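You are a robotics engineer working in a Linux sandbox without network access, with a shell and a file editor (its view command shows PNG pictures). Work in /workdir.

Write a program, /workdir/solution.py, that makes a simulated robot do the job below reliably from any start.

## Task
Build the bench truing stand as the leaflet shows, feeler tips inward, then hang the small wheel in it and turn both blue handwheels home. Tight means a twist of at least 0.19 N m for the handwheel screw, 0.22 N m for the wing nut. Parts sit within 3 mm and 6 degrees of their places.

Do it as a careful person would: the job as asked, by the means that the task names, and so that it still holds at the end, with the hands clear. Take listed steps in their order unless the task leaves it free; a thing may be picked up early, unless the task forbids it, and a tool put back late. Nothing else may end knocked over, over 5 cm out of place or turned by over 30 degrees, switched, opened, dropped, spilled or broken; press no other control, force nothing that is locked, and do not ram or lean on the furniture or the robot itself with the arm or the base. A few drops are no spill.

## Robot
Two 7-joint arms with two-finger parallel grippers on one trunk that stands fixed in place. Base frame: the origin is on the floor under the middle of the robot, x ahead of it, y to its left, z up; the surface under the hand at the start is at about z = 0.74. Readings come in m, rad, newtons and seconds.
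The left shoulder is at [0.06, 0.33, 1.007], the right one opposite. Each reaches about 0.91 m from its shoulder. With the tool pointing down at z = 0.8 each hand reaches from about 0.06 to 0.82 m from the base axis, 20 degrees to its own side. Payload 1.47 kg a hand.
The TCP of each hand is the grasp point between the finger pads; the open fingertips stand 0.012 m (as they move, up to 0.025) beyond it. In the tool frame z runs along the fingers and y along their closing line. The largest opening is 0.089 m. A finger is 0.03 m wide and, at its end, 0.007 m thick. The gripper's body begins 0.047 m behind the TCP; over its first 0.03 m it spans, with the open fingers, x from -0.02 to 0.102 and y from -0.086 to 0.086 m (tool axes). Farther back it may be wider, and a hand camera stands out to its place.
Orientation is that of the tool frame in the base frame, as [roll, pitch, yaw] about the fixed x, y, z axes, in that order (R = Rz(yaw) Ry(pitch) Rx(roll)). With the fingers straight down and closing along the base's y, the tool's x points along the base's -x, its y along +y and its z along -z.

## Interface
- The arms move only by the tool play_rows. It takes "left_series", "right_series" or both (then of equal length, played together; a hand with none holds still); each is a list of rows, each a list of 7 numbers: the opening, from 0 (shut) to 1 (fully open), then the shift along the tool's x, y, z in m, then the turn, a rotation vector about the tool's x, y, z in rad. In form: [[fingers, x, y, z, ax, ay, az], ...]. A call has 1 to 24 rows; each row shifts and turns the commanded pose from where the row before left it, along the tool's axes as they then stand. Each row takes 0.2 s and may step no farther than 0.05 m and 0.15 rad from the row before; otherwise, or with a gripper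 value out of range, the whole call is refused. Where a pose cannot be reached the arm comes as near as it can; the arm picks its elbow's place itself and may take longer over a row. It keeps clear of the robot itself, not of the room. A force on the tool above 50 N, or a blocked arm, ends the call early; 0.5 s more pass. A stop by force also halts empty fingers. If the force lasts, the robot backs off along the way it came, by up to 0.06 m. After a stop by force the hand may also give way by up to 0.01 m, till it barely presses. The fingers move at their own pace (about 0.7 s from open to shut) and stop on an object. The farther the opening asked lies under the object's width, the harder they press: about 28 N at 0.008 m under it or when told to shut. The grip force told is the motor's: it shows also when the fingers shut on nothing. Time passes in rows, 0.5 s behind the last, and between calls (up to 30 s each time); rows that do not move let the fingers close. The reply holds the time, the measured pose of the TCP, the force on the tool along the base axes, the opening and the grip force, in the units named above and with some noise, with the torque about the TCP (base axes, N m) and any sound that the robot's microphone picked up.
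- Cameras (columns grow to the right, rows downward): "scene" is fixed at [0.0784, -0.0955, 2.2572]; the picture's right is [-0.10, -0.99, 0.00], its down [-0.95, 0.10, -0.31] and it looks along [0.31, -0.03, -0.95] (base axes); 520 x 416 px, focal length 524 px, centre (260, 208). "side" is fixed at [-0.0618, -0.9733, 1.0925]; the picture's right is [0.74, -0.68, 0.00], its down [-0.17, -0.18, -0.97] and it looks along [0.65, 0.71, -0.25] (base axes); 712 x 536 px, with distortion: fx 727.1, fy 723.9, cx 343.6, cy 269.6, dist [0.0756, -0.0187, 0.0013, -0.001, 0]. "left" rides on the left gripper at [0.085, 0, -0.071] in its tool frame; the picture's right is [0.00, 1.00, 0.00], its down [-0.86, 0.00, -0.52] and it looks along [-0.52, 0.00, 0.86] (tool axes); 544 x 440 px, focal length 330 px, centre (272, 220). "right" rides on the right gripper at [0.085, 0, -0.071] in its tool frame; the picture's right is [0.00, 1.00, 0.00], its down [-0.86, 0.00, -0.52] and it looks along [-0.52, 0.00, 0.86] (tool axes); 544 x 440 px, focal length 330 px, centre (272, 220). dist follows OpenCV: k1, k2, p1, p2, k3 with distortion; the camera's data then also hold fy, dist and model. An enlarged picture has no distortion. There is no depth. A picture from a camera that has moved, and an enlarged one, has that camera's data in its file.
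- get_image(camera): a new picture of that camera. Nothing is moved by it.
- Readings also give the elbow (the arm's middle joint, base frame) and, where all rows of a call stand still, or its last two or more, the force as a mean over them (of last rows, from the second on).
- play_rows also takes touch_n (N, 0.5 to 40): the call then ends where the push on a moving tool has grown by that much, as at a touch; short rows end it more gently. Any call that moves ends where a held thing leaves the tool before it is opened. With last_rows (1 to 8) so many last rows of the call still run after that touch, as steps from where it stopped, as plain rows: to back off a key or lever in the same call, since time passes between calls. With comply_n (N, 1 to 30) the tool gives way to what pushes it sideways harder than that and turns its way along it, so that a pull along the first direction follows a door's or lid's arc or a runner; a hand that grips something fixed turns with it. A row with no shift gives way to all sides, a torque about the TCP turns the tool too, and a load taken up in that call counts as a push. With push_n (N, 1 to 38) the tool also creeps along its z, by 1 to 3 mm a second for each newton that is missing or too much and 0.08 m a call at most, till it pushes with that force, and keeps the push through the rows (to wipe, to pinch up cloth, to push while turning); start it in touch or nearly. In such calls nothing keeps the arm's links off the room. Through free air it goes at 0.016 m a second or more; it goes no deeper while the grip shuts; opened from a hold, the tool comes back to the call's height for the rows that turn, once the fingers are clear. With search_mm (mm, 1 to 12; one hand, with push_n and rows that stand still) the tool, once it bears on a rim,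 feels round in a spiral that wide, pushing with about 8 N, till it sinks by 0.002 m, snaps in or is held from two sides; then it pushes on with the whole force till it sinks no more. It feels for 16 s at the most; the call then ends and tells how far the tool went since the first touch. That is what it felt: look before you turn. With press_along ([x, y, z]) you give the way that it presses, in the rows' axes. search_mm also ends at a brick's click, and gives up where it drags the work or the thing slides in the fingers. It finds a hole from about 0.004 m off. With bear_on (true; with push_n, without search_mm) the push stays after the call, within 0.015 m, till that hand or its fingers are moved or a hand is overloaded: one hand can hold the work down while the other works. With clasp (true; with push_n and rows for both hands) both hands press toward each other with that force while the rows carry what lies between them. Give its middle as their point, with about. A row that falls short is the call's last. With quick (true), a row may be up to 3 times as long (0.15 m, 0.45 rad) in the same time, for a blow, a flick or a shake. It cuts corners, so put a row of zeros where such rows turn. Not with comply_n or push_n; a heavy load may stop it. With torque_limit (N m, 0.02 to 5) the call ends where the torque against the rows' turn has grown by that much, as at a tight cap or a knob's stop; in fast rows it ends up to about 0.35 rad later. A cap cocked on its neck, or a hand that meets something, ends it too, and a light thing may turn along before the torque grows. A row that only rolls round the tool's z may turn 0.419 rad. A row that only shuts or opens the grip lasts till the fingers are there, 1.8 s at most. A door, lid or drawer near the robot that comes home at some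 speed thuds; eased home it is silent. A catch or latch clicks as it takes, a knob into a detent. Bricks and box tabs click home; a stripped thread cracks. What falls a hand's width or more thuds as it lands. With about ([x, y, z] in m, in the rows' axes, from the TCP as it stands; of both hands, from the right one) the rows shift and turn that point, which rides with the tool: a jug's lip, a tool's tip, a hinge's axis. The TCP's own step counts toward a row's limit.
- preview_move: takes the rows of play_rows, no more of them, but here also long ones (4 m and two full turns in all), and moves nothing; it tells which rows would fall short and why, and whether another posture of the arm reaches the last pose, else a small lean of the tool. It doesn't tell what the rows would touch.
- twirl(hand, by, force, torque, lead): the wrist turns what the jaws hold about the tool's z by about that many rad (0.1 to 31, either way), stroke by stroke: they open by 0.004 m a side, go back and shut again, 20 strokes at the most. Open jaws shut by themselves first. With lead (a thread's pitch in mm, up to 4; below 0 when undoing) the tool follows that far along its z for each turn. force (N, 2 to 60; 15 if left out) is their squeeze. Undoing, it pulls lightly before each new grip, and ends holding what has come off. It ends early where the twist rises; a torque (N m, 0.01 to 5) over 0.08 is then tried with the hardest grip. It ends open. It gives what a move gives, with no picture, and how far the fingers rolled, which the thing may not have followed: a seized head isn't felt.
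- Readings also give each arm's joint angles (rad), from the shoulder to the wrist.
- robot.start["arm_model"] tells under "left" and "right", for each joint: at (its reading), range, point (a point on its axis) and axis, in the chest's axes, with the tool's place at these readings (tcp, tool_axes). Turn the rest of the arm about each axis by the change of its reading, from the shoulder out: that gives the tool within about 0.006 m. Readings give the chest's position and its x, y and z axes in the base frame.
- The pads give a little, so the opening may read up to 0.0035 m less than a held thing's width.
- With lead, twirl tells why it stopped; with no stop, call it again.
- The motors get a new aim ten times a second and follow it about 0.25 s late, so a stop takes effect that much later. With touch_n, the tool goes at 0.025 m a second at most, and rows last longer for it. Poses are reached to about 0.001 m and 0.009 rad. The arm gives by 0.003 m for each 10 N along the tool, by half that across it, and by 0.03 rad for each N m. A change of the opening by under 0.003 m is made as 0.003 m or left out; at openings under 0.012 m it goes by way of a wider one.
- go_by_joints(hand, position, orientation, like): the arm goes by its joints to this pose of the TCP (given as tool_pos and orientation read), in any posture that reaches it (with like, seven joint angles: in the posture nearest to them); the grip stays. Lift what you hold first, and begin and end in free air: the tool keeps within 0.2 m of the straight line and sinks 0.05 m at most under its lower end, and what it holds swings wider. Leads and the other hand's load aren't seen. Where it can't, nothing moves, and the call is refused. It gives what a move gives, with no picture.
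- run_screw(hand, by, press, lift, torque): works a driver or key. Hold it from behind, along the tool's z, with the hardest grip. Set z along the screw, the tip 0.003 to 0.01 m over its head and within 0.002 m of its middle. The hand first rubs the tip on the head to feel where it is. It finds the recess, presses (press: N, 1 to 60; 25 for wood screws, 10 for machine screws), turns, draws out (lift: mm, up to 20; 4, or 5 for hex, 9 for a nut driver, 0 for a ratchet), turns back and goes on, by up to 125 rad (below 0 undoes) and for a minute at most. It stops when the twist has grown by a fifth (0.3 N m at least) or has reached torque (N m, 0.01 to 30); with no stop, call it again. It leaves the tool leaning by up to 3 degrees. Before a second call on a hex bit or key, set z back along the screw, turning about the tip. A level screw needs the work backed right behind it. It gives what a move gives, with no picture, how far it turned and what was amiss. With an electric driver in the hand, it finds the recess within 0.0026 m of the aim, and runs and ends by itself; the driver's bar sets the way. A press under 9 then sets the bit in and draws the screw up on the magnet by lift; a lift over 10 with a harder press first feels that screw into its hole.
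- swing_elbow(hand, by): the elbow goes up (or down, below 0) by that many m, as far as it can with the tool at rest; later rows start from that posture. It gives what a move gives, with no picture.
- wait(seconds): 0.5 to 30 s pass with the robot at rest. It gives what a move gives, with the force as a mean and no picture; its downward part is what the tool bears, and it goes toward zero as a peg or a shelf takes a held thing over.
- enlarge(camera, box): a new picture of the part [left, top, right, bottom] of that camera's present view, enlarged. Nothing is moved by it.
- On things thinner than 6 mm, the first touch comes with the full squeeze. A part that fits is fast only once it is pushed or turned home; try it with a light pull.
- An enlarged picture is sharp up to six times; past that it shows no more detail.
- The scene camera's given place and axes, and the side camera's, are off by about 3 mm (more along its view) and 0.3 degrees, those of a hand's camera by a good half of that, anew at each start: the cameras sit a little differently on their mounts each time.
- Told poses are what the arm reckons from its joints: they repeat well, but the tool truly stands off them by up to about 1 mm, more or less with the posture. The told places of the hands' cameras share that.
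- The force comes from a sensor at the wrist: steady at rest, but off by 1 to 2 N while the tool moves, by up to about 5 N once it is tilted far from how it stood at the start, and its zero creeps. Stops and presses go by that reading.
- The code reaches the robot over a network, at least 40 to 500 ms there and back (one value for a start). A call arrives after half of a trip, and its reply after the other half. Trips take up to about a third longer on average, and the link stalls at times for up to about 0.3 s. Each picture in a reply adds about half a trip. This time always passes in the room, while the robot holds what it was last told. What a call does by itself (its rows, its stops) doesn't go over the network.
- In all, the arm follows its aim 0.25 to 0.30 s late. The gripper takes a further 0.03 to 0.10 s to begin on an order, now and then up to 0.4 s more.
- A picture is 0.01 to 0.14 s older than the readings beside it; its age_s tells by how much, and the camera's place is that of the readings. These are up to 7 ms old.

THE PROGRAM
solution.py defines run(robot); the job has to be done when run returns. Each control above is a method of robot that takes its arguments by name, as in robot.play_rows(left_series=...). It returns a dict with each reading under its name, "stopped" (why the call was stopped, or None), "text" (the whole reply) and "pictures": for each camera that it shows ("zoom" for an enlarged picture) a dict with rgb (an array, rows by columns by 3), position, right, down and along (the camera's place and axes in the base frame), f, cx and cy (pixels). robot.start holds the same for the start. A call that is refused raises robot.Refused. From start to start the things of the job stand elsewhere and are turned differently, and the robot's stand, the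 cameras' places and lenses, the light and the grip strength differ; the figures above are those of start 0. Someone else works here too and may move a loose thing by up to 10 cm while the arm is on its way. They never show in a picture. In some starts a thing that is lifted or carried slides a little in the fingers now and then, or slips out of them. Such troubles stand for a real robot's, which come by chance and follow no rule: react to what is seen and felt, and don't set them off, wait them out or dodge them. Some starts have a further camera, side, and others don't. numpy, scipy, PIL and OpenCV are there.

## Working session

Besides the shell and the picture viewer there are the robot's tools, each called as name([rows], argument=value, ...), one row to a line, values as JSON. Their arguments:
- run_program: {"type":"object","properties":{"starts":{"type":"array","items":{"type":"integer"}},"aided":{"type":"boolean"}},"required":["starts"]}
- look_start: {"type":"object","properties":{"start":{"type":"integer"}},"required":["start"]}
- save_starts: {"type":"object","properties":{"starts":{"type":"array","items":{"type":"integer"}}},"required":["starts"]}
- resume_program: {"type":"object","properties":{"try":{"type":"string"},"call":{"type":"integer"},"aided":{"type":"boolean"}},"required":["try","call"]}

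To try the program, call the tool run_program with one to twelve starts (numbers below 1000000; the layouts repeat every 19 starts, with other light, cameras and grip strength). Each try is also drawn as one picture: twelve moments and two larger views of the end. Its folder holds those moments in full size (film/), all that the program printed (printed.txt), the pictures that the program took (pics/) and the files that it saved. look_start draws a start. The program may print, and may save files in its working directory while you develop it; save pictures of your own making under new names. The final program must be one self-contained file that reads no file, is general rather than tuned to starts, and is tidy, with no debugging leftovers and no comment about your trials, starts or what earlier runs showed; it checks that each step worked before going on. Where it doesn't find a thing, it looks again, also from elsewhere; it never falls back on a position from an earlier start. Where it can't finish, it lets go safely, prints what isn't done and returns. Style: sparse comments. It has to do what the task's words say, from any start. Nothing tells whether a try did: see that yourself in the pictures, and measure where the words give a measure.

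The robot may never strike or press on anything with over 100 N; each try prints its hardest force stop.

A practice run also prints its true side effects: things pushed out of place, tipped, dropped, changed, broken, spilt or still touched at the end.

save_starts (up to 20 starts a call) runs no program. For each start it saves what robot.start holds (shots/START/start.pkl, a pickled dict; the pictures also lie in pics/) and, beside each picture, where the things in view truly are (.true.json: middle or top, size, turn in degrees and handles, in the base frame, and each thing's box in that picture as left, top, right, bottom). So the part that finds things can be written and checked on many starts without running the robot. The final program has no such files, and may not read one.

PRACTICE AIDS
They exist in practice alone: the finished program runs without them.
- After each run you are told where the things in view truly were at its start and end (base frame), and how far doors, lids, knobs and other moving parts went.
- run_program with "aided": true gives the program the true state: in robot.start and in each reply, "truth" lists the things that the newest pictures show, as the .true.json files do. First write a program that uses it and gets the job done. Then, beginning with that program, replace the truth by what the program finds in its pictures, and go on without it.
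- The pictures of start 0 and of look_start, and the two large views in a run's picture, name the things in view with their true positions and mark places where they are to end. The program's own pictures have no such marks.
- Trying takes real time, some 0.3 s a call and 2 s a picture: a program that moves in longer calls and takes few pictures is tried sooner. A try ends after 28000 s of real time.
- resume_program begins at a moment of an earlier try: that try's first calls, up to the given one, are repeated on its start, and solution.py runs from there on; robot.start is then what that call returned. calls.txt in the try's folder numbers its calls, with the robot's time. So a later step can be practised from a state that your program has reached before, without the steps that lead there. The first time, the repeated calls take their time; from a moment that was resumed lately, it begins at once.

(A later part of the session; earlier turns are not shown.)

run_program(starts=[118,131,135,140,141,144,145,146,149,151,165,184], aided=true)

```text
start 118: the program ran to its end; ended at 1444 s after 748 calls; force stops 0; side effects: none; picture: runs/048_start118/film.png
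truly, at the start (base frame, m): stand base middle [0.421, 0.112, 0.762], turned -90.0 degrees; stand upright middle [0.611, -0.175, 0.823], turned 0.0 degrees; stand upright middle [0.524, 0.386, 0.823], turned 24.0 degrees; stud washer middle [0.615, -0.267, 0.759], turned -90.0 degrees; stud washer middle [0.56, -0.267, 0.759], turned -90.0 degrees; stud washer middle [0.505, -0.267, 0.759], turned -90.0 degrees; gauge bar middle [0.334, -0.401, 0.751], turned 36.0 degrees; rim feeler middle [0.441, -0.323, 0.785], turned 0.0 degrees; rim feeler middle [0.441, -0.267, 0.785], turned 0.0 degrees; small spoked wheel middle [0.464, 0.528, 0.858], turned 175.0 degrees; wing nut middle [0.646, -0.378, 0.748], turned -168.0 degrees; wing nut middle [0.427, -0.224, 0.748], turned 131.0 degrees; wing nut middle [0.67, -0.242, 0.748], turned -71.0 degrees; handwheel screw middle [0.309, -0.152, 0.773], turned -179.0 degrees; handwheel screw middle [0.35, 0.369, 0.773], turned 3.0 degrees; leaflet middle [0.656, 0.11, 0.873], turned -87.0 degrees
truly, at the end (base frame, m): stand base middle [0.421, 0.112, 0.762], turned -90.0 degrees; stand upright middle [0.481, 0.002, 0.849], turned 94.0 degrees; stand upright middle [0.481, 0.221, 0.849], turned -97.0 degrees; stud washer middle [0.34, 0.112, 0.773], turned -61.0 degrees; stud washer middle [0.48, -0.039, 0.773], turned -15.0 degrees; stud washer middle [0.481, 0.261, 0.773], turned -46.0 degrees; gauge bar middle [0.379, 0.111, 0.777], turned -91.0 degrees; rim feeler middle [0.421, 0.082, 0.807], turned -91.0 degrees; rim feeler middle [0.421, 0.139, 0.807], turned 90.0 degrees; small spoked wheel middle [0.48, 0.111, 0.916], turned 0.0 degrees; wing nut middle [0.341, 0.112, 0.785], turned 122.0 degrees; wing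 nut middle [0.481, 0.262, 0.785], turned -79.0 degrees; wing nut middle [0.48, -0.038, 0.785], turned -140.0 degrees; handwheel screw middle [0.481, 0.023, 0.916], turned 179.0 degrees; handwheel screw middle [0.48, 0.199, 0.916], turned 180.0 degrees; wheel chock middle [0.464, 0.528, 0.761], turned -96.0 degrees

start 131: the program ran to its end; ended at 1745 s after 820 calls; force stops 0; side effects: none; picture: runs/048_start131/film.png
truly, at the start (base frame, m): stand base middle [0.462, 0.1, 0.762], turned -89.0 degrees; stand upright middle [0.618, -0.183, 0.823], turned -7.0 degrees; stand upright middle [0.577, 0.353, 0.823], turned -4.0 degrees; stud washer middle [0.621, -0.276, 0.759], turned -89.0 degrees; stud washer middle [0.566, -0.277, 0.759], turned -89.0 degrees; stud washer middle [0.511, -0.278, 0.759], turned -89.0 degrees; gauge bar middle [0.35, -0.37, 0.751], turned -88.0 degrees; rim feeler middle [0.449, -0.335, 0.785], turned 1.0 degrees; rim feeler middle [0.448, -0.279, 0.785], turned 1.0 degrees; small spoked wheel middle [0.556, 0.506, 0.858], turned -148.0 degrees; wing nut middle [0.615, -0.42, 0.748], turned -15.0 degrees; wing nut middle [0.685, -0.311, 0.748], turned -121.0 degrees; wing nut middle [0.444, -0.42, 0.748], turned -174.0 degrees; handwheel screw middle [0.352, -0.21, 0.773], turned -155.0 degrees; handwheel screw middle [0.352, 0.369, 0.773], turned -8.0 degrees; screw cradle middle [0.353, -0.217, 0.758], turned -73.0 degrees
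truly, at the end (base frame, m): stand base middle [0.461, 0.099, 0.762], turned -89.0 degrees; stand upright middle [0.522, -0.009, 0.849], turned 98.0 degrees; stand upright middle [0.521, 0.209, 0.849], turned -91.0 degrees; stud washer middle [0.381, 0.099, 0.773], turned 104.0 degrees; stud washer middle [0.523, -0.05, 0.773], turned -90.0 degrees; stud washer middle [0.52, 0.25, 0.773], turned -44.0 degrees; gauge bar middle [0.42, 0.099, 0.777], turned -90.0 degrees; rim feeler middle [0.462, 0.071, 0.807], turned -90.0 degrees; rim feeler middle [0.462, 0.128, 0.807], turned 91.0 degrees; small spoked wheel middle [0.521, 0.1, 0.916], turned 0.0 degrees; wing nut middle [0.382, 0.099, 0.785], turned -50.0 degrees; wing nut middle [0.52, 0.25, 0.785], turned -86.0 degrees; wing nut middle [0.523, -0.05, 0.785], turned 41.0 degrees; handwheel screw middle [0.522, 0.012, 0.916], turned 1.0 degrees; handwheel screw middle [0.521, 0.188, 0.916], turned -179.0 degrees; screw cradle middle [0.354, 0.375, 0.758], turned 74.0 degrees
Trying again: the wing nut does not take the thread.

start 135: the program ran to its end; ended at 1234 s after 690 calls; force stops 0; side effects: none; picture: runs/048_start135/film.png
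truly, at the start (base frame, m): stand base middle [0.497, 0.088, 0.762], turned -91.0 degrees; stand upright middle [0.591, -0.186, 0.823], turned 10.0 degrees; stand upright middle [0.547, 0.35, 0.823], turned 17.0 degrees; stud washer middle [0.665, -0.267, 0.759], turned -90.0 degrees; stud washer middle [0.61, -0.267, 0.759], turned -90.0 degrees; stud washer middle [0.555, -0.267, 0.759], turned -90.0 degrees; gauge bar middle [0.469, -0.439, 0.751], turned 32.0 degrees; rim feeler middle [0.491, -0.323, 0.785], turned 0.0 degrees; rim feeler middle [0.491, -0.267, 0.785], turned 0.0 degrees; small spoked wheel middle [0.628, 0.497, 0.858], turned -176.0 degrees; wing nut middle [0.69, -0.163, 0.748], turned 73.0 degrees; wing nut middle [0.725, -0.324, 0.748], turned 124.0 degrees; wing nut middle [0.336, -0.246, 0.748], turned 86.0 degrees; handwheel screw middle [0.403, -0.234, 0.773], turned 178.0 degrees; handwheel screw middle [0.392, 0.353, 0.773], turned 21.0 degrees; screw cradle middle [0.401, -0.241, 0.758], turned -99.0 degrees
truly, at the end (base frame, m): stand base middle [0.496, 0.088, 0.762], turned -91.0 degrees; stand upright middle [0.555, -0.023, 0.849], turned 97.0 degrees; stand upright middle [0.558, 0.197, 0.849], turned -97.0 degrees; stud washer middle [0.417, 0.089, 0.773], turned -46.0 degrees; stud washer middle [0.555, -0.063, 0.773], turned 44.0 degrees; stud washer middle [0.558, 0.237, 0.773], turned -62.0 degrees; gauge bar middle [0.455, 0.088, 0.777], turned -91.0 degrees; rim feeler middle [0.496, 0.059, 0.807], turned -91.0 degrees; rim feeler middle [0.497, 0.116, 0.807], turned 89.0 degrees; small spoked wheel middle [0.557, 0.088, 0.916], turned 179.0 degrees; wing nut middle [0.558, 0.237, 0.785], turned 117.0 degrees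; wing nut middle [0.416, 0.089, 0.785], turned 132.0 degrees; wing nut middle [0.555, -0.063, 0.785], turned -146.0 degrees; handwheel screw middle [0.555, -0.001, 0.916], turned -1.0 degrees; handwheel screw middle [0.557, 0.176, 0.916], turned -1.0 degrees; screw cradle middle [0.392, 0.36, 0.758], turned 104.0 degrees

start 140: the program ran to its end; ended at 1668 s after 740 calls; force stops 0; side effects: none; picture: runs/048_start140/film.png
truly, at the start (base frame, m): stand base middle [0.442, -0.053, 0.762], turned -90.0 degrees; stand upright middle [0.549, -0.324, 0.823], turned -4.0 degrees; stand upright middle [0.54, 0.243, 0.823], turned 3.0 degrees; stud washer middle [0.612, -0.449, 0.759], turned -100.0 degrees; stud washer middle [0.558, -0.44, 0.759], turned -100.0 degrees; stud washer middle [0.504, -0.43, 0.759], turned -100.0 degrees; gauge bar middle [0.325, -0.517, 0.751], turned -9.0 degrees; rim feeler middle [0.431, -0.474, 0.785], turned -10.0 degrees; rim feeler middle [0.441, -0.418, 0.785], turned -10.0 degrees; small spoked wheel middle [0.563, 0.372, 0.858], turned -162.0 degrees; wing nut middle [0.685, -0.504, 0.748], turned -20.0 degrees; wing nut middle [0.449, -0.291, 0.748], turned -69.0 degrees; wing nut middle [0.711, -0.45, 0.748], turned 11.0 degrees; handwheel screw middle [0.342, -0.379, 0.773], turned -151.0 degrees; handwheel screw middle [0.352, 0.21, 0.773], turned -1.0 degrees; wing nut board middle [0.523, -0.462, 0.754], turned -100.0 degrees
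truly, at the end (base frame, m): stand base middle [0.442, -0.054, 0.762], turned -90.0 degrees; stand upright middle [0.501, -0.163, 0.849], turned 97.0 degrees; stand upright middle [0.502, 0.056, 0.849], turned -94.0 degrees; stud washer middle [0.362, -0.053, 0.773], turned -152.0 degrees; stud washer middle [0.502, -0.203, 0.773], turned -136.0 degrees; stud washer middle [0.503, 0.097, 0.773], turned -151.0 degrees; gauge bar middle [0.4, -0.054, 0.777], turned -90.0 degrees; rim feeler middle [0.442, -0.082, 0.807], turned -90.0 degrees; rim feeler middle [0.442, -0.025, 0.807], turned 90.0 degrees; small spoked wheel middle [0.502, -0.054, 0.916], turned -180.0 degrees; wing nut middle [0.362, -0.053, 0.785], turned -164.0 degrees; wing nut middle [0.502, 0.096, 0.785], turned 120.0 degrees; wing nut middle [0.502, -0.204, 0.785], turned 27.0 degrees; handwheel screw middle [0.502, -0.142, 0.916], turned 0.0 degrees; handwheel screw middle [0.502, 0.034, 0.916], turned -180.0 degrees; screw cradle middle [0.345, -0.385, 0.758], turned -68.0 degrees

start 141: the program ran to its end; ended at 2538 s after 1250 calls; force stops 0; side effects: none; picture: runs/048_start141/film.png
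truly, at the start (base frame, m): stand base middle [0.409, 0.041, 0.762], turned -90.0 degrees; stand upright middle [0.55, -0.232, 0.823], turned 11.0 degrees; stand upright middle [0.521, 0.317, 0.823], turned -6.0 degrees; stud washer middle [0.619, -0.319, 0.759], turned -63.0 degrees; stud washer middle [0.57, -0.344, 0.759], turned -63.0 degrees; stud washer middle [0.521, -0.369, 0.759], turned -63.0 degrees; gauge bar middle [0.316, -0.371, 0.751], turned 1.0 degrees; rim feeler middle [0.49, -0.449, 0.785], turned 27.0 degrees; rim feeler middle [0.465, -0.399, 0.785], turned 27.0 degrees; small spoked wheel middle [0.478, 0.469, 0.858], turned 147.0 degrees; wing nut middle [0.457, -0.345, 0.748], turned 80.0 degrees; wing nut middle [0.687, -0.362, 0.748], turned -78.0 degrees; wing nut middle [0.353, -0.468, 0.748], turned 6.0 degrees; handwheel screw middle [0.276, -0.221, 0.773], turned 168.0 degrees; handwheel screw middle [0.288, 0.32, 0.773], turned 28.0 degrees; leaflet middle [0.643, 0.049, 0.873], turned -91.0 degrees
truly, at the end (base frame, m): stand base middle [0.409, 0.041, 0.762], turned -90.0 degrees; stand upright middle [0.47, -0.068, 0.849], turned 91.0 degrees; stand upright middle [0.47, 0.151, 0.849], turned -88.0 degrees; stud washer middle [0.469, 0.192, 0.773], turned -15.0 degrees; stud washer middle [0.47, -0.109, 0.773], turned 105.0 degrees; stud washer middle [0.329, 0.042, 0.773], turned -76.0 degrees; gauge bar middle [0.367, 0.041, 0.777], turned -90.0 degrees; rim feeler middle [0.409, 0.013, 0.807], turned -89.0 degrees; rim feeler middle [0.409, 0.069, 0.807], turned 90.0 degrees; small spoked wheel middle [0.469, 0.042, 0.916], turned 0.0 degrees; wing nut middle [0.329, 0.041, 0.785], turned -151.0 degrees; wing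 nut middle [0.469, 0.191, 0.785], turned 109.0 degrees; wing nut middle [0.469, -0.109, 0.785], turned -156.0 degrees; handwheel screw middle [0.47, -0.047, 0.916], turned 0.0 degrees; handwheel screw middle [0.469, 0.13, 0.916], turned 180.0 degrees; wheel chock middle [0.478, 0.468, 0.761], turned -123.0 degrees
Trying again: the wing nut has left the fingers.
Trying again: no hand can bring the wing nut to its place.
Trying again: the feeler has left the fingers.
Trying again: no hand can bring the feeler to its place.
Trying again: no hand can bring the feeler to its place.

start 144: the program ran to its end; ended at 1386 s after 734 calls; force stops 0; side effects: none; picture: runs/048_start144/film.png
truly, at the start (base frame, m): stand base middle [0.449, 0.017, 0.762], turned -92.0 degrees; stand upright middle [0.549, -0.217, 0.823], turned -4.0 degrees; stand upright middle [0.5, 0.27, 0.823], turned 21.0 degrees; stud washer middle [0.586, -0.332, 0.759], turned -86.0 degrees; stud washer middle [0.531, -0.336, 0.759], turned -86.0 degrees; stud washer middle [0.476, -0.339, 0.759], turned -86.0 degrees; gauge bar middle [0.318, -0.402, 0.751], turned -1.0 degrees; rim feeler middle [0.416, -0.399, 0.785], turned 4.0 degrees; rim feeler middle [0.412, -0.343, 0.785], turned 4.0 degrees; small spoked wheel middle [0.555, 0.456, 0.858], turned -148.0 degrees; wing nut middle [0.528, -0.471, 0.748], turned -157.0 degrees; wing nut middle [0.443, -0.225, 0.748], turned 179.0 degrees; wing nut middle [0.651, -0.252, 0.748], turned -116.0 degrees; handwheel screw middle [0.307, -0.238, 0.773], turned -169.0 degrees; handwheel screw middle [0.327, 0.291, 0.773], turned 14.0 degrees; leaflet middle [0.686, 0.048, 0.873], turned -88.0 degrees
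truly, at the end (base frame, m): stand base middle [0.449, 0.017, 0.762], turned -92.0 degrees; stand upright middle [0.505, -0.095, 0.849], turned 90.0 degrees; stand upright middle [0.513, 0.124, 0.849], turned -98.0 degrees; stud washer middle [0.369, 0.019, 0.773], turned -49.0 degrees; stud washer middle [0.515, 0.165, 0.773], turned -49.0 degrees; stud washer middle [0.504, -0.135, 0.773], turned -19.0 degrees; gauge bar middle [0.408, 0.018, 0.777], turned -92.0 degrees; rim feeler middle [0.448, -0.012, 0.807], turned -92.0 degrees; rim feeler middle [0.451, 0.045, 0.807], turned 88.0 degrees; small spoked wheel middle [0.509, 0.015, 0.916], turned -2.0 degrees; wing nut middle [0.369, 0.02, 0.785], turned -148.0 degrees; wing nut middle [0.515, 0.164, 0.785], turned -54.0 degrees; wing nut middle [0.504, -0.135, 0.785], turned 175.0 degrees; handwheel screw middle [0.506, -0.074, 0.916], turned -2.0 degrees; handwheel screw middle [0.513, 0.103, 0.916], turned 178.0 degrees; screw cradle middle [0.326, 0.298, 0.758], turned 96.0 degrees

start 145: the program ran to its end; ended at 1044 s after 540 calls; force stops 1, the hardest at 50 N; side effects: none; picture: runs/048_start145/film.png
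truly, at the start (base frame, m): stand base middle [0.559, 0.017, 0.762], turned -90.0 degrees; stand upright middle [0.664, -0.213, 0.823], turned 2.0 degrees; stand upright middle [0.603, 0.256, 0.823], turned -10.0 degrees; stud washer middle [0.715, -0.317, 0.759], turned -90.0 degrees; stud washer middle [0.66, -0.317, 0.759], turned -90.0 degrees; stud washer middle [0.605, -0.317, 0.759], turned -90.0 degrees; gauge bar middle [0.434, -0.448, 0.751], turned -13.0 degrees; rim feeler middle [0.541, -0.373, 0.785], turned 0.0 degrees; rim feeler middle [0.541, -0.317, 0.785], turned 0.0 degrees; small spoked wheel middle [0.628, 0.468, 0.858], turned -152.0 degrees; wing nut middle [0.692, -0.44, 0.748], turned 43.0 degrees; wing nut middle [0.812, -0.34, 0.748], turned -85.0 degrees; wing nut middle [0.6, -0.273, 0.748], turned -149.0 degrees; handwheel screw middle [0.435, -0.271, 0.773], turned 151.0 degrees; handwheel screw middle [0.445, 0.282, 0.773], turned -16.0 degrees; screw cradle middle [0.431, -0.276, 0.758], turned -126.0 degrees
truly, at the end (base frame, m): stand base middle [0.559, 0.017, 0.762], turned -90.0 degrees; stand upright middle [0.619, -0.093, 0.849], turned 87.0 degrees; stand upright middle [0.619, 0.126, 0.849], turned -91.0 degrees; stud washer middle [0.479, 0.017, 0.773], turned 164.0 degrees; stud washer middle [0.617, -0.133, 0.773], turned 40.0 degrees; stud washer middle [0.619, 0.166, 0.773], turned 45.0 degrees; gauge bar middle [0.517, 0.017, 0.777], turned -90.0 degrees; rim feeler middle [0.542, -0.373, 0.785], turned 0.0 degrees; rim feeler middle [0.542, -0.317, 0.785], turned 0.0 degrees; small spoked wheel middle [0.628, 0.468, 0.858], turned -152.0 degrees; wing nut middle [0.618, -0.133, 0.785], turned 112.0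 degrees; wing nut middle [0.884, -0.29, 0.747], turned -82.0 degrees; wing nut middle [0.62, 0.167, 0.785], turned 101.0 degrees; handwheel screw middle [0.435, -0.271, 0.773], turned 151.0 degrees; handwheel screw middle [0.445, 0.282, 0.773], turned -16.0 degrees; wing nut board middle [0.631, -0.346, 0.754], turned -90.0 degrees
Trying again: the wing nut has left the fingers.
Trying again: no hand can bring the wing nut to its place.
Trying again: no hand can bring the wing nut to its place.
Trying again: no hand can bring the wing nut to its place.
Trying again: no hand can bring the wing nut to its place.
Trying again: no hand can bring the wing nut to its place.
Trying again: no hand can bring the wing nut to its place.
Trying again: no hand can bring the wing nut to its place.
Trying again: no hand can bring the wing nut to its place.
CAPPED

start 146: the program ran to its end; ended at 1343 s after 729 calls; force stops 0; side effects: none; picture: runs/048_start146/film.png
truly, at the start (base frame, m): stand base middle [0.418, -0.009, 0.762], turned -79.0 degrees; stand upright middle [0.483, -0.256, 0.823], turned 0.0 degrees; stand upright middle [0.569, 0.237, 0.823], turned 1.0 degrees; stud washer middle [0.656, -0.359, 0.759], turned -82.0 degrees; stud washer middle [0.601, -0.368, 0.759], turned -82.0 degrees; stud washer middle [0.547, -0.376, 0.759], turned -82.0 degrees; gauge bar middle [0.346, -0.424, 0.751], turned 10.0 degrees; rim feeler middle [0.492, -0.44, 0.785], turned 8.0 degrees; rim feeler middle [0.484, -0.385, 0.785], turned 8.0 degrees; small spoked wheel middle [0.615, 0.358, 0.858], turned -169.0 degrees; wing nut middle [0.57, -0.511, 0.748], turned 98.0 degrees; wing nut middle [0.649, -0.278, 0.748], turned 77.0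 degrees; wing nut middle [0.455, -0.508, 0.748], turned -5.0 degrees; handwheel screw middle [0.326, -0.286, 0.773], turned 178.0 degrees; handwheel screw middle [0.342, 0.263, 0.773], turned 32.0 degrees; wing nut board middle [0.576, -0.4, 0.754], turned -82.0 degrees
truly, at the end (base frame, m): stand base middle [0.418, -0.009, 0.762], turned -79.0 degrees; stand upright middle [0.497, -0.105, 0.849], turned 100.0 degrees; stand upright middle [0.457, 0.11, 0.849], turned -80.0 degrees; stud washer middle [0.339, -0.023, 0.773], turned -21.0 degrees; stud washer middle [0.505, -0.144, 0.773], turned 9.0 degrees; stud washer middle [0.449, 0.15, 0.773], turned -169.0 degrees; gauge bar middle [0.377, -0.016, 0.777], turned -79.0 degrees; rim feeler middle [0.423, -0.036, 0.807], turned -79.0 degrees; rim feeler middle [0.413, 0.02, 0.807], turned 101.0 degrees; small spoked wheel middle [0.477, 0.002, 0.916], turned 11.0 degrees; wing nut middle [0.339, -0.024, 0.785], turned -153.0 degrees; wing nut middle [0.449, 0.15, 0.785], turned 117.0 degrees; wing nut middle [0.505, -0.145, 0.785], turned -144.0 degrees; handwheel screw middle [0.493, -0.084, 0.916], turned 11.0 degrees; handwheel screw middle [0.461, 0.089, 0.916], turned -169.0 degrees; screw cradle middle [0.325, -0.292, 0.758], turned -100.0 degrees

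start 149: the program ran to its end; ended at 1604 s after 829 calls; force stops 0; side effects: none; picture: runs/048_start149/film.png
truly, at the start (base frame, m): stand base middle [0.425, 0.056, 0.762], turned -85.0 degrees; stand upright middle [0.479, -0.213, 0.823], turned -3.0 degrees; stand upright middle [0.537, 0.295, 0.823], turned 4.0 degrees; stud washer middle [0.624, -0.292, 0.759], turned -72.0 degrees; stud washer middle [0.572, -0.31, 0.759], turned -72.0 degrees; stud washer middle [0.519, -0.327, 0.759], turned -72.0 degrees; gauge bar middle [0.341, -0.411, 0.751], turned 14.0 degrees; rim feeler middle [0.477, -0.4, 0.785], turned 18.0 degrees; rim feeler middle [0.459, -0.347, 0.785], turned 18.0 degrees; small spoked wheel middle [0.641, 0.439, 0.858], turned 162.0 degrees; wing nut middle [0.589, -0.342, 0.758], turned 28.0 degrees; wing nut middle [0.642, -0.235, 0.748], turned -68.0 degrees; wing nut middle [0.713, -0.367, 0.748], turned -174.0 degrees; handwheel screw middle [0.355, -0.264, 0.773], turned -162.0 degrees; handwheel screw middle [0.391, 0.373, 0.773], turned -7.0 degrees; wing nut board middle [0.552, -0.346, 0.754], turned -72.0 degrees
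truly, at the end (base frame, m): stand base middle [0.425, 0.056, 0.762], turned -85.0 degrees; stand upright middle [0.494, -0.048, 0.849], turned 96.0 degrees; stand upright middle [0.477, 0.169, 0.849], turned -86.0 degrees; stud washer middle [0.474, 0.21, 0.773], turned -39.0 degrees; stud washer middle [0.497, -0.089, 0.773], turned -116.0 degrees; stud washer middle [0.345, 0.049, 0.773], turned -59.0 degrees; gauge bar middle [0.383, 0.053, 0.777], turned -85.0 degrees; rim feeler middle [0.427, 0.028, 0.807], turned -85.0 degrees; rim feeler middle [0.423, 0.085, 0.807], turned 95.0 degrees; small spoked wheel middle [0.486, 0.06, 0.916], turned -175.0 degrees; wing nut middle [0.497, -0.089, 0.785], turned 15.0 degrees; wing nut middle [0.473, 0.21, 0.785], turned -48.0 degrees; wing nut middle [0.345, 0.049, 0.785], turned -150.0 degrees; handwheel screw middle [0.492, -0.027, 0.916], turned 5.0 degrees; handwheel screw middle [0.478, 0.148, 0.916], turned -175.0 degrees; screw cradle middle [0.394, 0.379, 0.758], turned 76.0 degrees
Trying again: the wing nut has left the fingers.
Trying again: the wing nut has left the fingers.

start 151: the program ran to its end; ended at 1459 s after 722 calls; force stops 0; side effects: none; picture: runs/048_start151/film.png
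truly, at the start (base frame, m): stand base middle [0.42, 0.073, 0.762], turned -90.0 degrees; stand upright middle [0.522, -0.182, 0.823], turned -13.0 degrees; stand upright middle [0.49, 0.339, 0.823], turned -11.0 degrees; stud washer middle [0.628, -0.263, 0.759], turned -91.0 degrees; stud washer middle [0.573, -0.263, 0.759], turned -91.0 degrees; stud washer middle [0.518, -0.262, 0.759], turned -91.0 degrees; gauge bar middle [0.334, -0.405, 0.751], turned 12.0 degrees; rim feeler middle [0.453, -0.317, 0.785], turned -1.0 degrees; rim feeler middle [0.454, -0.261, 0.785], turned -1.0 degrees; small spoked wheel middle [0.47, 0.524, 0.858], turned 177.0 degrees; wing nut middle [0.428, -0.387, 0.748], turned -161.0 degrees; wing nut middle [0.597, -0.412, 0.748], turned 67.0 degrees; wing nut middle [0.654, -0.408, 0.748], turned -21.0 degrees; handwheel screw middle [0.364, -0.233, 0.773], turned -162.0 degrees; handwheel screw middle [0.362, 0.379, 0.773], turned 39.0 degrees; screw cradle middle [0.364, -0.24, 0.758], turned -79.0 degrees
truly, at the end (base frame, m): stand base middle [0.42, 0.073, 0.762], turned -90.0 degrees; stand upright middle [0.481, -0.036, 0.849], turned 89.0 degrees; stand upright middle [0.48, 0.182, 0.849], turned -92.0 degrees; stud washer middle [0.341, 0.073, 0.773], turned -106.0 degrees; stud washer middle [0.481, -0.076, 0.773], turned -135.0 degrees; stud washer middle [0.481, 0.223, 0.773], turned -151.0 degrees; gauge bar middle [0.378, 0.073, 0.777], turned -90.0 degrees; rim feeler middle [0.42, 0.045, 0.807], turned -90.0 degrees; rim feeler middle [0.42, 0.101, 0.807], turned 90.0 degrees; small spoked wheel middle [0.481, 0.074, 0.916], turned -180.0 degrees; wing nut middle [0.48, 0.223, 0.785], turned -53.0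 degrees; wing nut middle [0.481, -0.077, 0.785], turned 21.0 degrees; wing nut middle [0.34, 0.073, 0.785], turned 40.0 degrees; handwheel screw middle [0.481, -0.015, 0.916], turned 0.0 degrees; handwheel screw middle [0.481, 0.161, 0.916], turned -179.0 degrees; screw cradle middle [0.359, 0.385, 0.758], turned 122.0 degrees

start 165: the program ran to its end; ended at 1500 s after 782 calls; force stops 0; side effects: none; picture: runs/048_start165/film.png
truly, at the start (base frame, m): stand base middle [0.418, -0.009, 0.762], turned -79.0 degrees; stand upright middle [0.483, -0.256, 0.823], turned 0.0 degrees; stand upright middle [0.569, 0.237, 0.823], turned 1.0 degrees; stud washer middle [0.656, -0.359, 0.759], turned -82.0 degrees; stud washer middle [0.601, -0.368, 0.759], turned -82.0 degrees; stud washer middle [0.547, -0.376, 0.759], turned -82.0 degrees; gauge bar middle [0.346, -0.424, 0.751], turned 10.0 degrees; rim feeler middle [0.492, -0.44, 0.785], turned 8.0 degrees; rim feeler middle [0.484, -0.385, 0.785], turned 8.0 degrees; small spoked wheel middle [0.615, 0.358, 0.858], turned -169.0 degrees; wing nut middle [0.57, -0.511, 0.748], turned 98.0 degrees; wing nut middle [0.649, -0.278, 0.748], turned 77.0 degrees; wing nut middle [0.455, -0.508, 0.748], turned -5.0 degrees; handwheel screw middle [0.326, -0.286, 0.773], turned 178.0 degrees; handwheel screw middle [0.342, 0.263, 0.773], turned 32.0 degrees; leaflet middle [0.677, -0.023, 0.873], turned -90.0 degrees
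truly, at the end (base frame, m): stand base middle [0.418, -0.009, 0.762], turned -79.0 degrees; stand upright middle [0.497, -0.106, 0.849], turned 105.0 degrees; stand upright middle [0.456, 0.109, 0.849], turned -85.0 degrees; stud washer middle [0.339, -0.024, 0.773], turned -63.0 degrees; stud washer middle [0.505, -0.146, 0.773], turned 68.0 degrees; stud washer middle [0.449, 0.15, 0.773], turned -170.0 degrees; gauge bar middle [0.377, -0.017, 0.777], turned -80.0 degrees; rim feeler middle [0.423, -0.038, 0.807], turned -80.0 degrees; rim feeler middle [0.413, 0.018, 0.807], turned 100.0 degrees; small spoked wheel middle [0.477, 0.001, 0.916], turned 11.0 degrees; wing nut middle [0.339, -0.024, 0.785], turned -155.0 degrees; wing nut middle [0.449, 0.15, 0.785], turned 128.0 degrees; wing nut middle [0.504, -0.145, 0.785], turned -152.0 degrees; handwheel screw middle [0.493, -0.085, 0.916], turned 11.0 degrees; handwheel screw middle [0.46, 0.089, 0.916], turned -169.0 degrees; screw cradle middle [0.324, -0.292, 0.758], turned -100.0 degrees
Trying again: the washer does not go in.

start 184: the program ran to its end; ended at 1366 s after 723 calls; force stops 0; side effects: none; picture: runs/048_start184/film.png
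truly, at the start (base frame, m): stand base middle [0.418, -0.009, 0.762], turned -79.0 degrees; stand upright middle [0.483, -0.256, 0.823], turned 0.0 degrees; stand upright middle [0.569, 0.237, 0.823], turned 1.0 degrees; stud washer middle [0.656, -0.359, 0.759], turned -82.0 degrees; stud washer middle [0.601, -0.368, 0.759], turned -82.0 degrees; stud washer middle [0.547, -0.376, 0.759], turned -82.0 degrees; gauge bar middle [0.346, -0.424, 0.751], turned 10.0 degrees; rim feeler middle [0.492, -0.44, 0.785], turned 8.0 degrees; rim feeler middle [0.484, -0.385, 0.785], turned 8.0 degrees; small spoked wheel middle [0.615, 0.358, 0.858], turned -169.0 degrees; wing nut middle [0.57, -0.511, 0.748], turned 98.0 degrees; wing nut middle [0.649, -0.278, 0.748], turned 77.0 degrees; wing nut middle [0.455, -0.508, 0.748], turned -5.0 degrees; handwheel screw middle [0.326, -0.286, 0.773], turned 178.0 degrees; handwheel screw middle [0.342, 0.263, 0.773], turned 32.0 degrees; leaflet middle [0.677, -0.023, 0.873], turned -90.0 degrees
truly, at the end (base frame, m): stand base middle [0.418, -0.009, 0.762], turned -79.0 degrees; stand upright middle [0.497, -0.105, 0.849], turned 107.0 degrees; stand upright middle [0.457, 0.111, 0.849], turned -77.0 degrees; stud washer middle [0.338, -0.024, 0.773], turned 68.0 degrees; stud washer middle [0.505, -0.145, 0.773], turned 70.0 degrees; stud washer middle [0.449, 0.149, 0.773], turned -170.0 degrees; gauge bar middle [0.377, -0.016, 0.777], turned -79.0 degrees; rim feeler middle [0.423, -0.036, 0.807], turned -79.0 degrees; rim feeler middle [0.413, 0.02, 0.807], turned 101.0 degrees; small spoked wheel middle [0.476, 0.003, 0.916], turned 11.0 degrees; wing nut middle [0.339, -0.024, 0.785], turned -151.0 degrees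; wing nut middle [0.449, 0.15, 0.785], turned 128.0 degrees; wing nut middle [0.505, -0.145, 0.785], turned -167.0 degrees; handwheel screw middle [0.493, -0.084, 0.916], turned 11.0 degrees; handwheel screw middle [0.461, 0.09, 0.916], turned -169.0 degrees; screw cradle middle [0.324, -0.292, 0.758], turned -100.0 degrees
```

```bash
cd /workdir && grep -n "=== site\|reply" runs/048_start145/log.txt | cut -c1-220 | head -30; ./lg 048:145 440 540 230 | head -60
```

```text
3:[15 18s] === site 0
16:[41 90s] === site 1
29:[72 141s] === site 2
42:[93 177s] === site 3
53:[117 217s]   reply play_rows stopped in row 2 (right hand): it sank and bears again, or is held from two sides  
59:[128 234s] === site 4
70:[152 274s]   reply play_rows stopped in row 2 (right hand): it sank and bears again, or is held from two sides  
76:[158 282s] === site 5
87:[182 320s]   reply play_rows stopped in row 2 (right hand): it sank and bears again, or is held from two sides  
93:[188 327s] === site 6
98:[213 373s]   reply play_rows stopped in row 7 (right hand): the force on the tool passed its limit at 50 N (the readings are from after the stop)  
128:[301 554s]   reply play_rows stopped in row 4 (left hand): the torque grew by the amount asked  
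134:[307 561s] === site 7
158:[401 751s]   reply go_by_joints stopped (right hand): the held thing left the tool  
160:[401 751s] === site trouble
196:[515 988s]   reply play_rows stopped in row 14 (right hand): the torque grew by the amount asked  
204:[523 997s] === site 8
206:[523 997s] === site trouble
209:[526 1004s] === site trouble
212:[528 1010s] === site trouble
215:[530 1015s] === site trouble
218:[532 1021s] === site trouble
221:[534 1026s] === site trouble
224:[536 1033s] === site trouble
227:[538 1038s] === site trouble
230:[540 1043s] === site trouble

444 gripped wing nut 39.60 (0.1 -0.1 0.3) (0 -0.1 0.9); 
448 held 1.15 1.07 (-0.8 0.2 -0.1) (0 -0.3 -0.2); 
451 set down False (3.6 4.6 5.7 5) (0.3 0.6 -1) (-0.9 -1.7 1.9) ERR (3 -0.9 -2.1); 
454 relocate wing nut 0.33 (-1 2.5 0) 0.79 ERR (2.4 1.3 -0.9); searched 0.47 (-2.8 2 0) ERR (0.6 0.7 -0.9); plan wing nut right 0 True; 
458 relocate wing nut 0.60 (-0.2 -1.3 0) 1.53 ERR (0.4 -0.5 -0.9); 
464 gripped wing nut 4.00 (-0.6 -0.2 0.9) (0.1 0.4 0.1); 
471 held 1.41 1.32 (-1 -0.1 -0) (0 -0 -0.1); stand 0.56 (-2.1 0.3 0.5) -0.78; aim (-1.4 1 1.2) ERR (0.4 -2.1 -1.1) B (0.8 -0.9 1.5); 
473 held 1.42 1.35 (-0.3 0.4 -0) (-0 -0 0.4); stand 0.60 (-0.2 0 0.3) -0.04; aim (-0.3 0.5 -0.2) ERR (0.7 -2.2 -1.4) B (0.7 -0.9 1.3); 
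477 started (0.8 1.2 -4.1) (0.3 2.9 1.7) 0.04; 
523 === site 8; TROUBLE no hand can bring the wing nut to its place; === site trouble; 
526 seek wing nut (885 -290 747) [(((885 -290 747)), ((-0 0.8 -0.5)))]; TROUBLE no hand can bring the wing nut to its place; === site trouble; 
528 seek wing nut (885 -290 747) [(((886 -290 747)), ((-0 0.8 -0.5)))]; TROUBLE no hand can bring the wing nut to its place; === site trouble; 
530 seek wing nut (886 -290 747) [(((886 -290 747)), ((-0 0.8 -0.5)))]; TROUBLE no hand can bring the wing nut to its place; === site trouble; 
532 seek wing nut (886 -290 747) [(((886 -290 747)), ((-0 0.8 -0.5)))]; TROUBLE no hand can bring the wing nut to its place; === site trouble; 
534 seek wing nut (886 -290 747) [(((885 -290 747)), ((-0 0.8 -0.5)))]; TROUBLE no hand can bring the wing nut to its place; === site trouble; 
536 seek wing nut (885 -290 747) [(((886 -290 747)), ((-0 0.8 -0.5)))]; TROUBLE no hand can bring the wing nut to its place; === site trouble; 
538 seek wing nut (886 -290 747) [(((886 -290 747)), ((-0 0.8 -0.5)))]; TROUBLE no hand can bring the wing nut to its place; === site trouble; 
540 seek wing nut (886 -290 747) [(((886 -290 747)), ((0 0.8 -0.5)))]; TROUBLE no hand can bring the wing nut to its place; === site trouble; 
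```

```bash
cd /workdir && sed -n '93,104p;152,168p' runs/048_start145/log.txt | cut -c1-200; cat dev/t_calls.py; cd dev; python3 t_calls.py 048:145 206 216; python3 t_calls.py 048:145 392 402
```

```text
[188 327s] === site 6
[188 327s] plan wing nut right 56 False
[192 339s] relocate wing nut 0.75 [ 0.91  1.39 -0.01] 0.35 ERR [-1.2  3.1 -0.1]
[204 355s] gripped wing nut 34.80 [-0.25  0.82 -0.81] [-1.1  0.6  0.7]
[210 366s] held 1.10 1.03 [-0.41  0.09 -0.06] [ 0.13 -0.09 -0.94]
[213 373s]   reply play_rows stopped in row 7 (right hand): the force on the tool passed its limit at 50 N (the readings are from after the stop)  
[213 373s] set down True [0.82 0.94 1.05 1.21] [ 0.35 -0.75  0.31] [ 1.4 -0.4  0.6] ERR [ 4.6 -3.5 -0.3]
[216 377s] relocate wing nut 0.67 [ 0.04 -2.4  -0.02] 15.22 ERR [ 4.4 -3.5  1. ]
[216 377s] plan wing nut right 3 False
[221 386s] relocate wing nut 0.71 [-1.08  0.8   0.01] 0.13 ERR [ 3.3 -2.7  1. ]
[228 398s] gripped wing nut 39.60 [ 0.24  0.81 -1.59] [0.1 0.7 0.8]
[232 404s] held 1.12 1.05 [-0.8  -0.34  0.09] [ 0.59  0.17 -1.87]
[372 693s] seek wing nut [ 820. -289.  748.] [(([ 878., -294.,  747.]), ([-0.  ,  0.85, -0.53]))]
[381 712s] drag False False [-55.   0.   0.] [-1.23 -0.51 -5.74]
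[386 724s] seek wing nut [ 823. -294.  747.] [(([ 885., -290.,  747.]), ([ 0.  ,  0.85, -0.53]))]
[386 724s] plan wing nut right 3 False
[389 732s] relocate wing nut 0.67 [-1.56  0.01 -0.  ] 0.16 ERR [ 3.8 -3.7 -0.1]
[399 747s] gripped wing nut 39.60 [ 0.08  0.18 -0.55] [ 0.4 -0.1  0.8]
[401 751s]   reply go_by_joints stopped (right hand): the held thing left the tool  
[401 751s] TROUBLE the wing nut has left the fingers
[401 751s] === site trouble
[404 755s] seek wing nut [ 558. -180.  846.] [(([ 570., -139.,  765.]), ([-0.06,  0.99, -0.1 ]))]
[404 755s] plan wing nut left 41 False
[411 770s] relocate wing nut 0.60 [-3.92  1.23  1.13] 19.99 ERR [-3.2  0.4 -0.9]
[414 775s] gripped wing nut 10.80 [ 0.01 -0.04  0.35] [-0.3 -0.4  0.8]
[418 782s] held 0.84 0.81 [-1.17 -0.49 -0.  ] [ 0.05  0.03 -0.12]
[422 789s] set down True [ 7.32  8.44  9.51 11.1 ] [ 0.55 -0.45 -0.15] [ 0.  -0.4  0.6] ERR [ 2.2 -2.6 -0.9]
[425 792s] relocate wing nut 0.60 [ 0.19 -0.13  0.  ] 14.99 ERR [ 1.6 -2.8 -0.9]
[425 792s] plan wing nut right 3 False
from lib import *
run,lo,hi=sys.argv[1].replace(':','_start'),int(sys.argv[2]),int(sys.argv[3]); C=pickle.load(open('/workdir/runs/%s/calls.pkl'%run,'rb')); ref=None
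for i,c in enumerate(C):
    if not lo<=c['n']<=hi or c['name'] in('enlarge','get_image'): continue
    k=c['k']; h=k.get('hand') or [x for x in k if x.endswith('series')][0][:-7]; rd=c['rd']; T=tool_of(rd,h) if h+'_tool_pos' in rd else None
    if T is None: continue
    cmd=np.eye(4)
    for r in k.get(h+'_series',[]): cmd=cmd@shift(*(1000*np.array(r[1:4])))@turn(np.array(r[4:]))
    if ref is None: ref=prev=T
    act=inv(prev)@T; prev=T
    print(c['n'],'%.0f'%rd['t'],h[0],len(k.get(h+'_series',[])),{a:b for a,b in k.items() if a in('push_n','touch_n','torque_limit')},'cmd',cmd[:3,3].round(1),'%.2f'%rotvec(cmd)[2],'act',act[:3,3].round(1),rotvec(act).round(2),'at',(T-ref)[:3,3].round(1),'F',np.round(rd[h+'_wrist_force']),'g%.1f'%(1000*rd[h+'_finger_gap']),np.round(rd[h+'_joint angles'],2),(c['stopped'] or '')[10:50])
206 359 r 0 {} cmd [0. 0. 0.] 0.00 act [0. 0. 0.] [0. 0. 0.] at [0. 0. 0.] F [-1.  1.  0.] g34.8 [ 0.44  0.24  0.03  1.96 -0.28  1.41  1.58] 
207 362 r 0 {} cmd [0. 0. 0.] 0.00 act [-126.   -44.7  -19.3] [ 0.4  -0.24 -1.34] at [-31.5 127.5 -31.4] F [-0.  0. -0.] g34.8 [0.48 0.27 0.06 1.99 0.16 1.2  0.18] 
208 364 r 0 {} cmd [0. 0. 0.] 0.00 act [  19.2 -105.5    2.9] [ 0.27  0.31 -1.24] at [-42.6 234.2 -31.9] F [1. 0. 0.] g34.8 [ 0.53  0.3   0.09  2.02  0.6   0.99 -1.23] 
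209 366 r 0 {} cmd [0. 0. 0.] 0.00 act [58.1 87.5  7.4] [-0.17  0.08 -0.54] at [ 45.5 288.  -52.6] F [1. 0. 0.] g34.8 [ 0.52  0.53  0.11  1.78  0.65  0.82 -1.8 ] 
211 368 r 2 {} cmd [-11.7  -0.1  19.4] 0.02 act [-11.3  -0.6  19. ] [-0.   -0.    0.02] at [ 45.1 287.6 -74.7] F [ 1. -0.  0.] g34.8 [ 0.52  0.56  0.12  1.79  0.66  0.78 -1.8 ] 
212 370 r 6 {'touch_n': 3} cmd [-10.5   0.2  18.2] 0.00 act [-10.7   0.3  18.8] [0. 0. 0.] at [ 45.2 287.7 -96.3] F [ 1. -0.  0.] g34.8 [ 0.52  0.61  0.13  1.79  0.67  0.74 -1.83] 
213 373 r 7 {'touch_n': 2.5} cmd [-3.8  0.1  6.5] 0.00 act [-3.4 -0.2  3.7] [-0. -0.  0.] at [  45.4  286.6 -101.2] F [ 1. -0.  1.] g34.8 [ 0.51  0.62  0.13  1.79  0.68  0.73 -1.84]  row 7 (right hand): the force on the to
214 375 r 1 {} cmd [0. 0. 0.] 0.00 act [-0.2  1.3 -0.6] [ 0. -0. -0.] at [  46.8  286.6 -100.8] F [ 1. -0.  1.] g43.2 [ 0.51  0.62  0.13  1.78  0.67  0.74 -1.83] 
215 377 r 4 {} cmd [ -0.1   0.2 -48. ] 0.00 act [ -0.1  -0.3 -47.9] [0. 0. 0.] at [ 55.5 264.4 -59.3] F [ 1. -0.  0.] g43.2 [ 0.48  0.52  0.11  1.8   0.64  0.83 -1.81] 
392 737 r 1 {} cmd [ 0.2 -0.5  0.9] -0.00 act [0. 0. 0.] [0. 0. 0.] at [0. 0. 0.] F [0. 0. 0.] g50.8 [-0.17  0.83 -0.02  1.37  0.01  0.94  0.63] 
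393 738 r 1 {} cmd [ 0.1  0.3 -0.3] 0.01 act [-0.1  0.1  0.3] [ 0.01 -0.01  0.01] at [-0.1  0.  -0.3] F [0. 0. 0.] g50.8 [-0.18  0.84 -0.01  1.36  0.02  0.95  0.63] 
394 740 r 7 {'touch_n': 4} cmd [ 0.   0.  12.9] 0.00 act [ 0.4  0.1 12.3] [0. 0. 0.] at [  0.   -0.3 -12.6] F [0. 0. 0.] g50.8 [-0.18  0.86 -0.01  1.37  0.02  0.92  0.63] 
395 740 r 1 {} cmd [-0.1  0.1  0. ] -0.00 act [ 0.1 -0.1 -0.2] [0.   0.01 0.  ] at [  0.1  -0.3 -12.4] F [0. 0. 0.] g50.8 [-0.17  0.85 -0.02  1.38  0.02  0.91  0.63] 
396 742 r 8 {'touch_n': 2} cmd [ 0. -0.  6.] -0.00 act [-0.2 -0.1  2.1] [0. 0. 0.] at [  0.   -0.1 -14.5] F [0. 0. 0.] g50.8 [-0.17  0.85 -0.02  1.38  0.02  0.91  0.63]  row 7 (right hand): the force on the to
397 744 r 6 {'touch_n': 2} cmd [ 0.  -0.   4.1] 0.00 act [ 0.1  0.1 -0. ] [0. 0. 0.] at [  0.   -0.2 -14.5] F [-0.  0.  1.] g50.8 [-0.17  0.85 -0.02  1.38  0.02  0.91  0.63]  row 4 (right hand): the force on the to
398 746 r 3 {} cmd [-0.   0.  -1.1] 0.00 act [-0.1  0.1 -1.3] [0. 0. 0.] at [ -0.1  -0.2 -13.2] F [-0. -0.  1.] g40.0 [-0.17  0.85 -0.02  1.38  0.02  0.91  0.63] 
399 747 r 1 {} cmd [0. 0. 0.] 0.00 act [-0.1 -0.1  0. ] [0. 0. 0.] at [ -0.1  -0.1 -13.2] F [ 0. -0.  1.] g39.6 [-0.17  0.85 -0.02  1.38  0.02  0.91  0.63] 
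400 749 r 5 {} cmd [ -0.   0. -48.] 0.00 act [ -0.4   0.5 -46.9] [-0. -0. -0.] at [-0.8 -0.2 33.7] F [-0.  0. -0.] g39.6 [-0.17  0.78 -0.02  1.37  0.02  1.    0.63] 
401 751 r 0 {} cmd [0. 0. 0.] 0.00 act [-289.8  -83.2  -53.4] [-0.03  0.41 -0.52] at [-137.1  268.7   87.1] F [-1.  1.  0.] g23.6 [ 0.38  0.2   0.    2.17 -0.61  0.64  1.15] ight hand): the held thing left the tool
402 753 r 0 {} cmd [0. 0. 0.] 0.00 act [  -5.   -33.2 -113. ] [ 0.13  0.15 -0.76] at [-167.1  327.9  184.5] F [-0.  0. -0.] g23.6 [ 0.4  -0.05  0.1   2.24 -0.51  0.65  0.36] 
```

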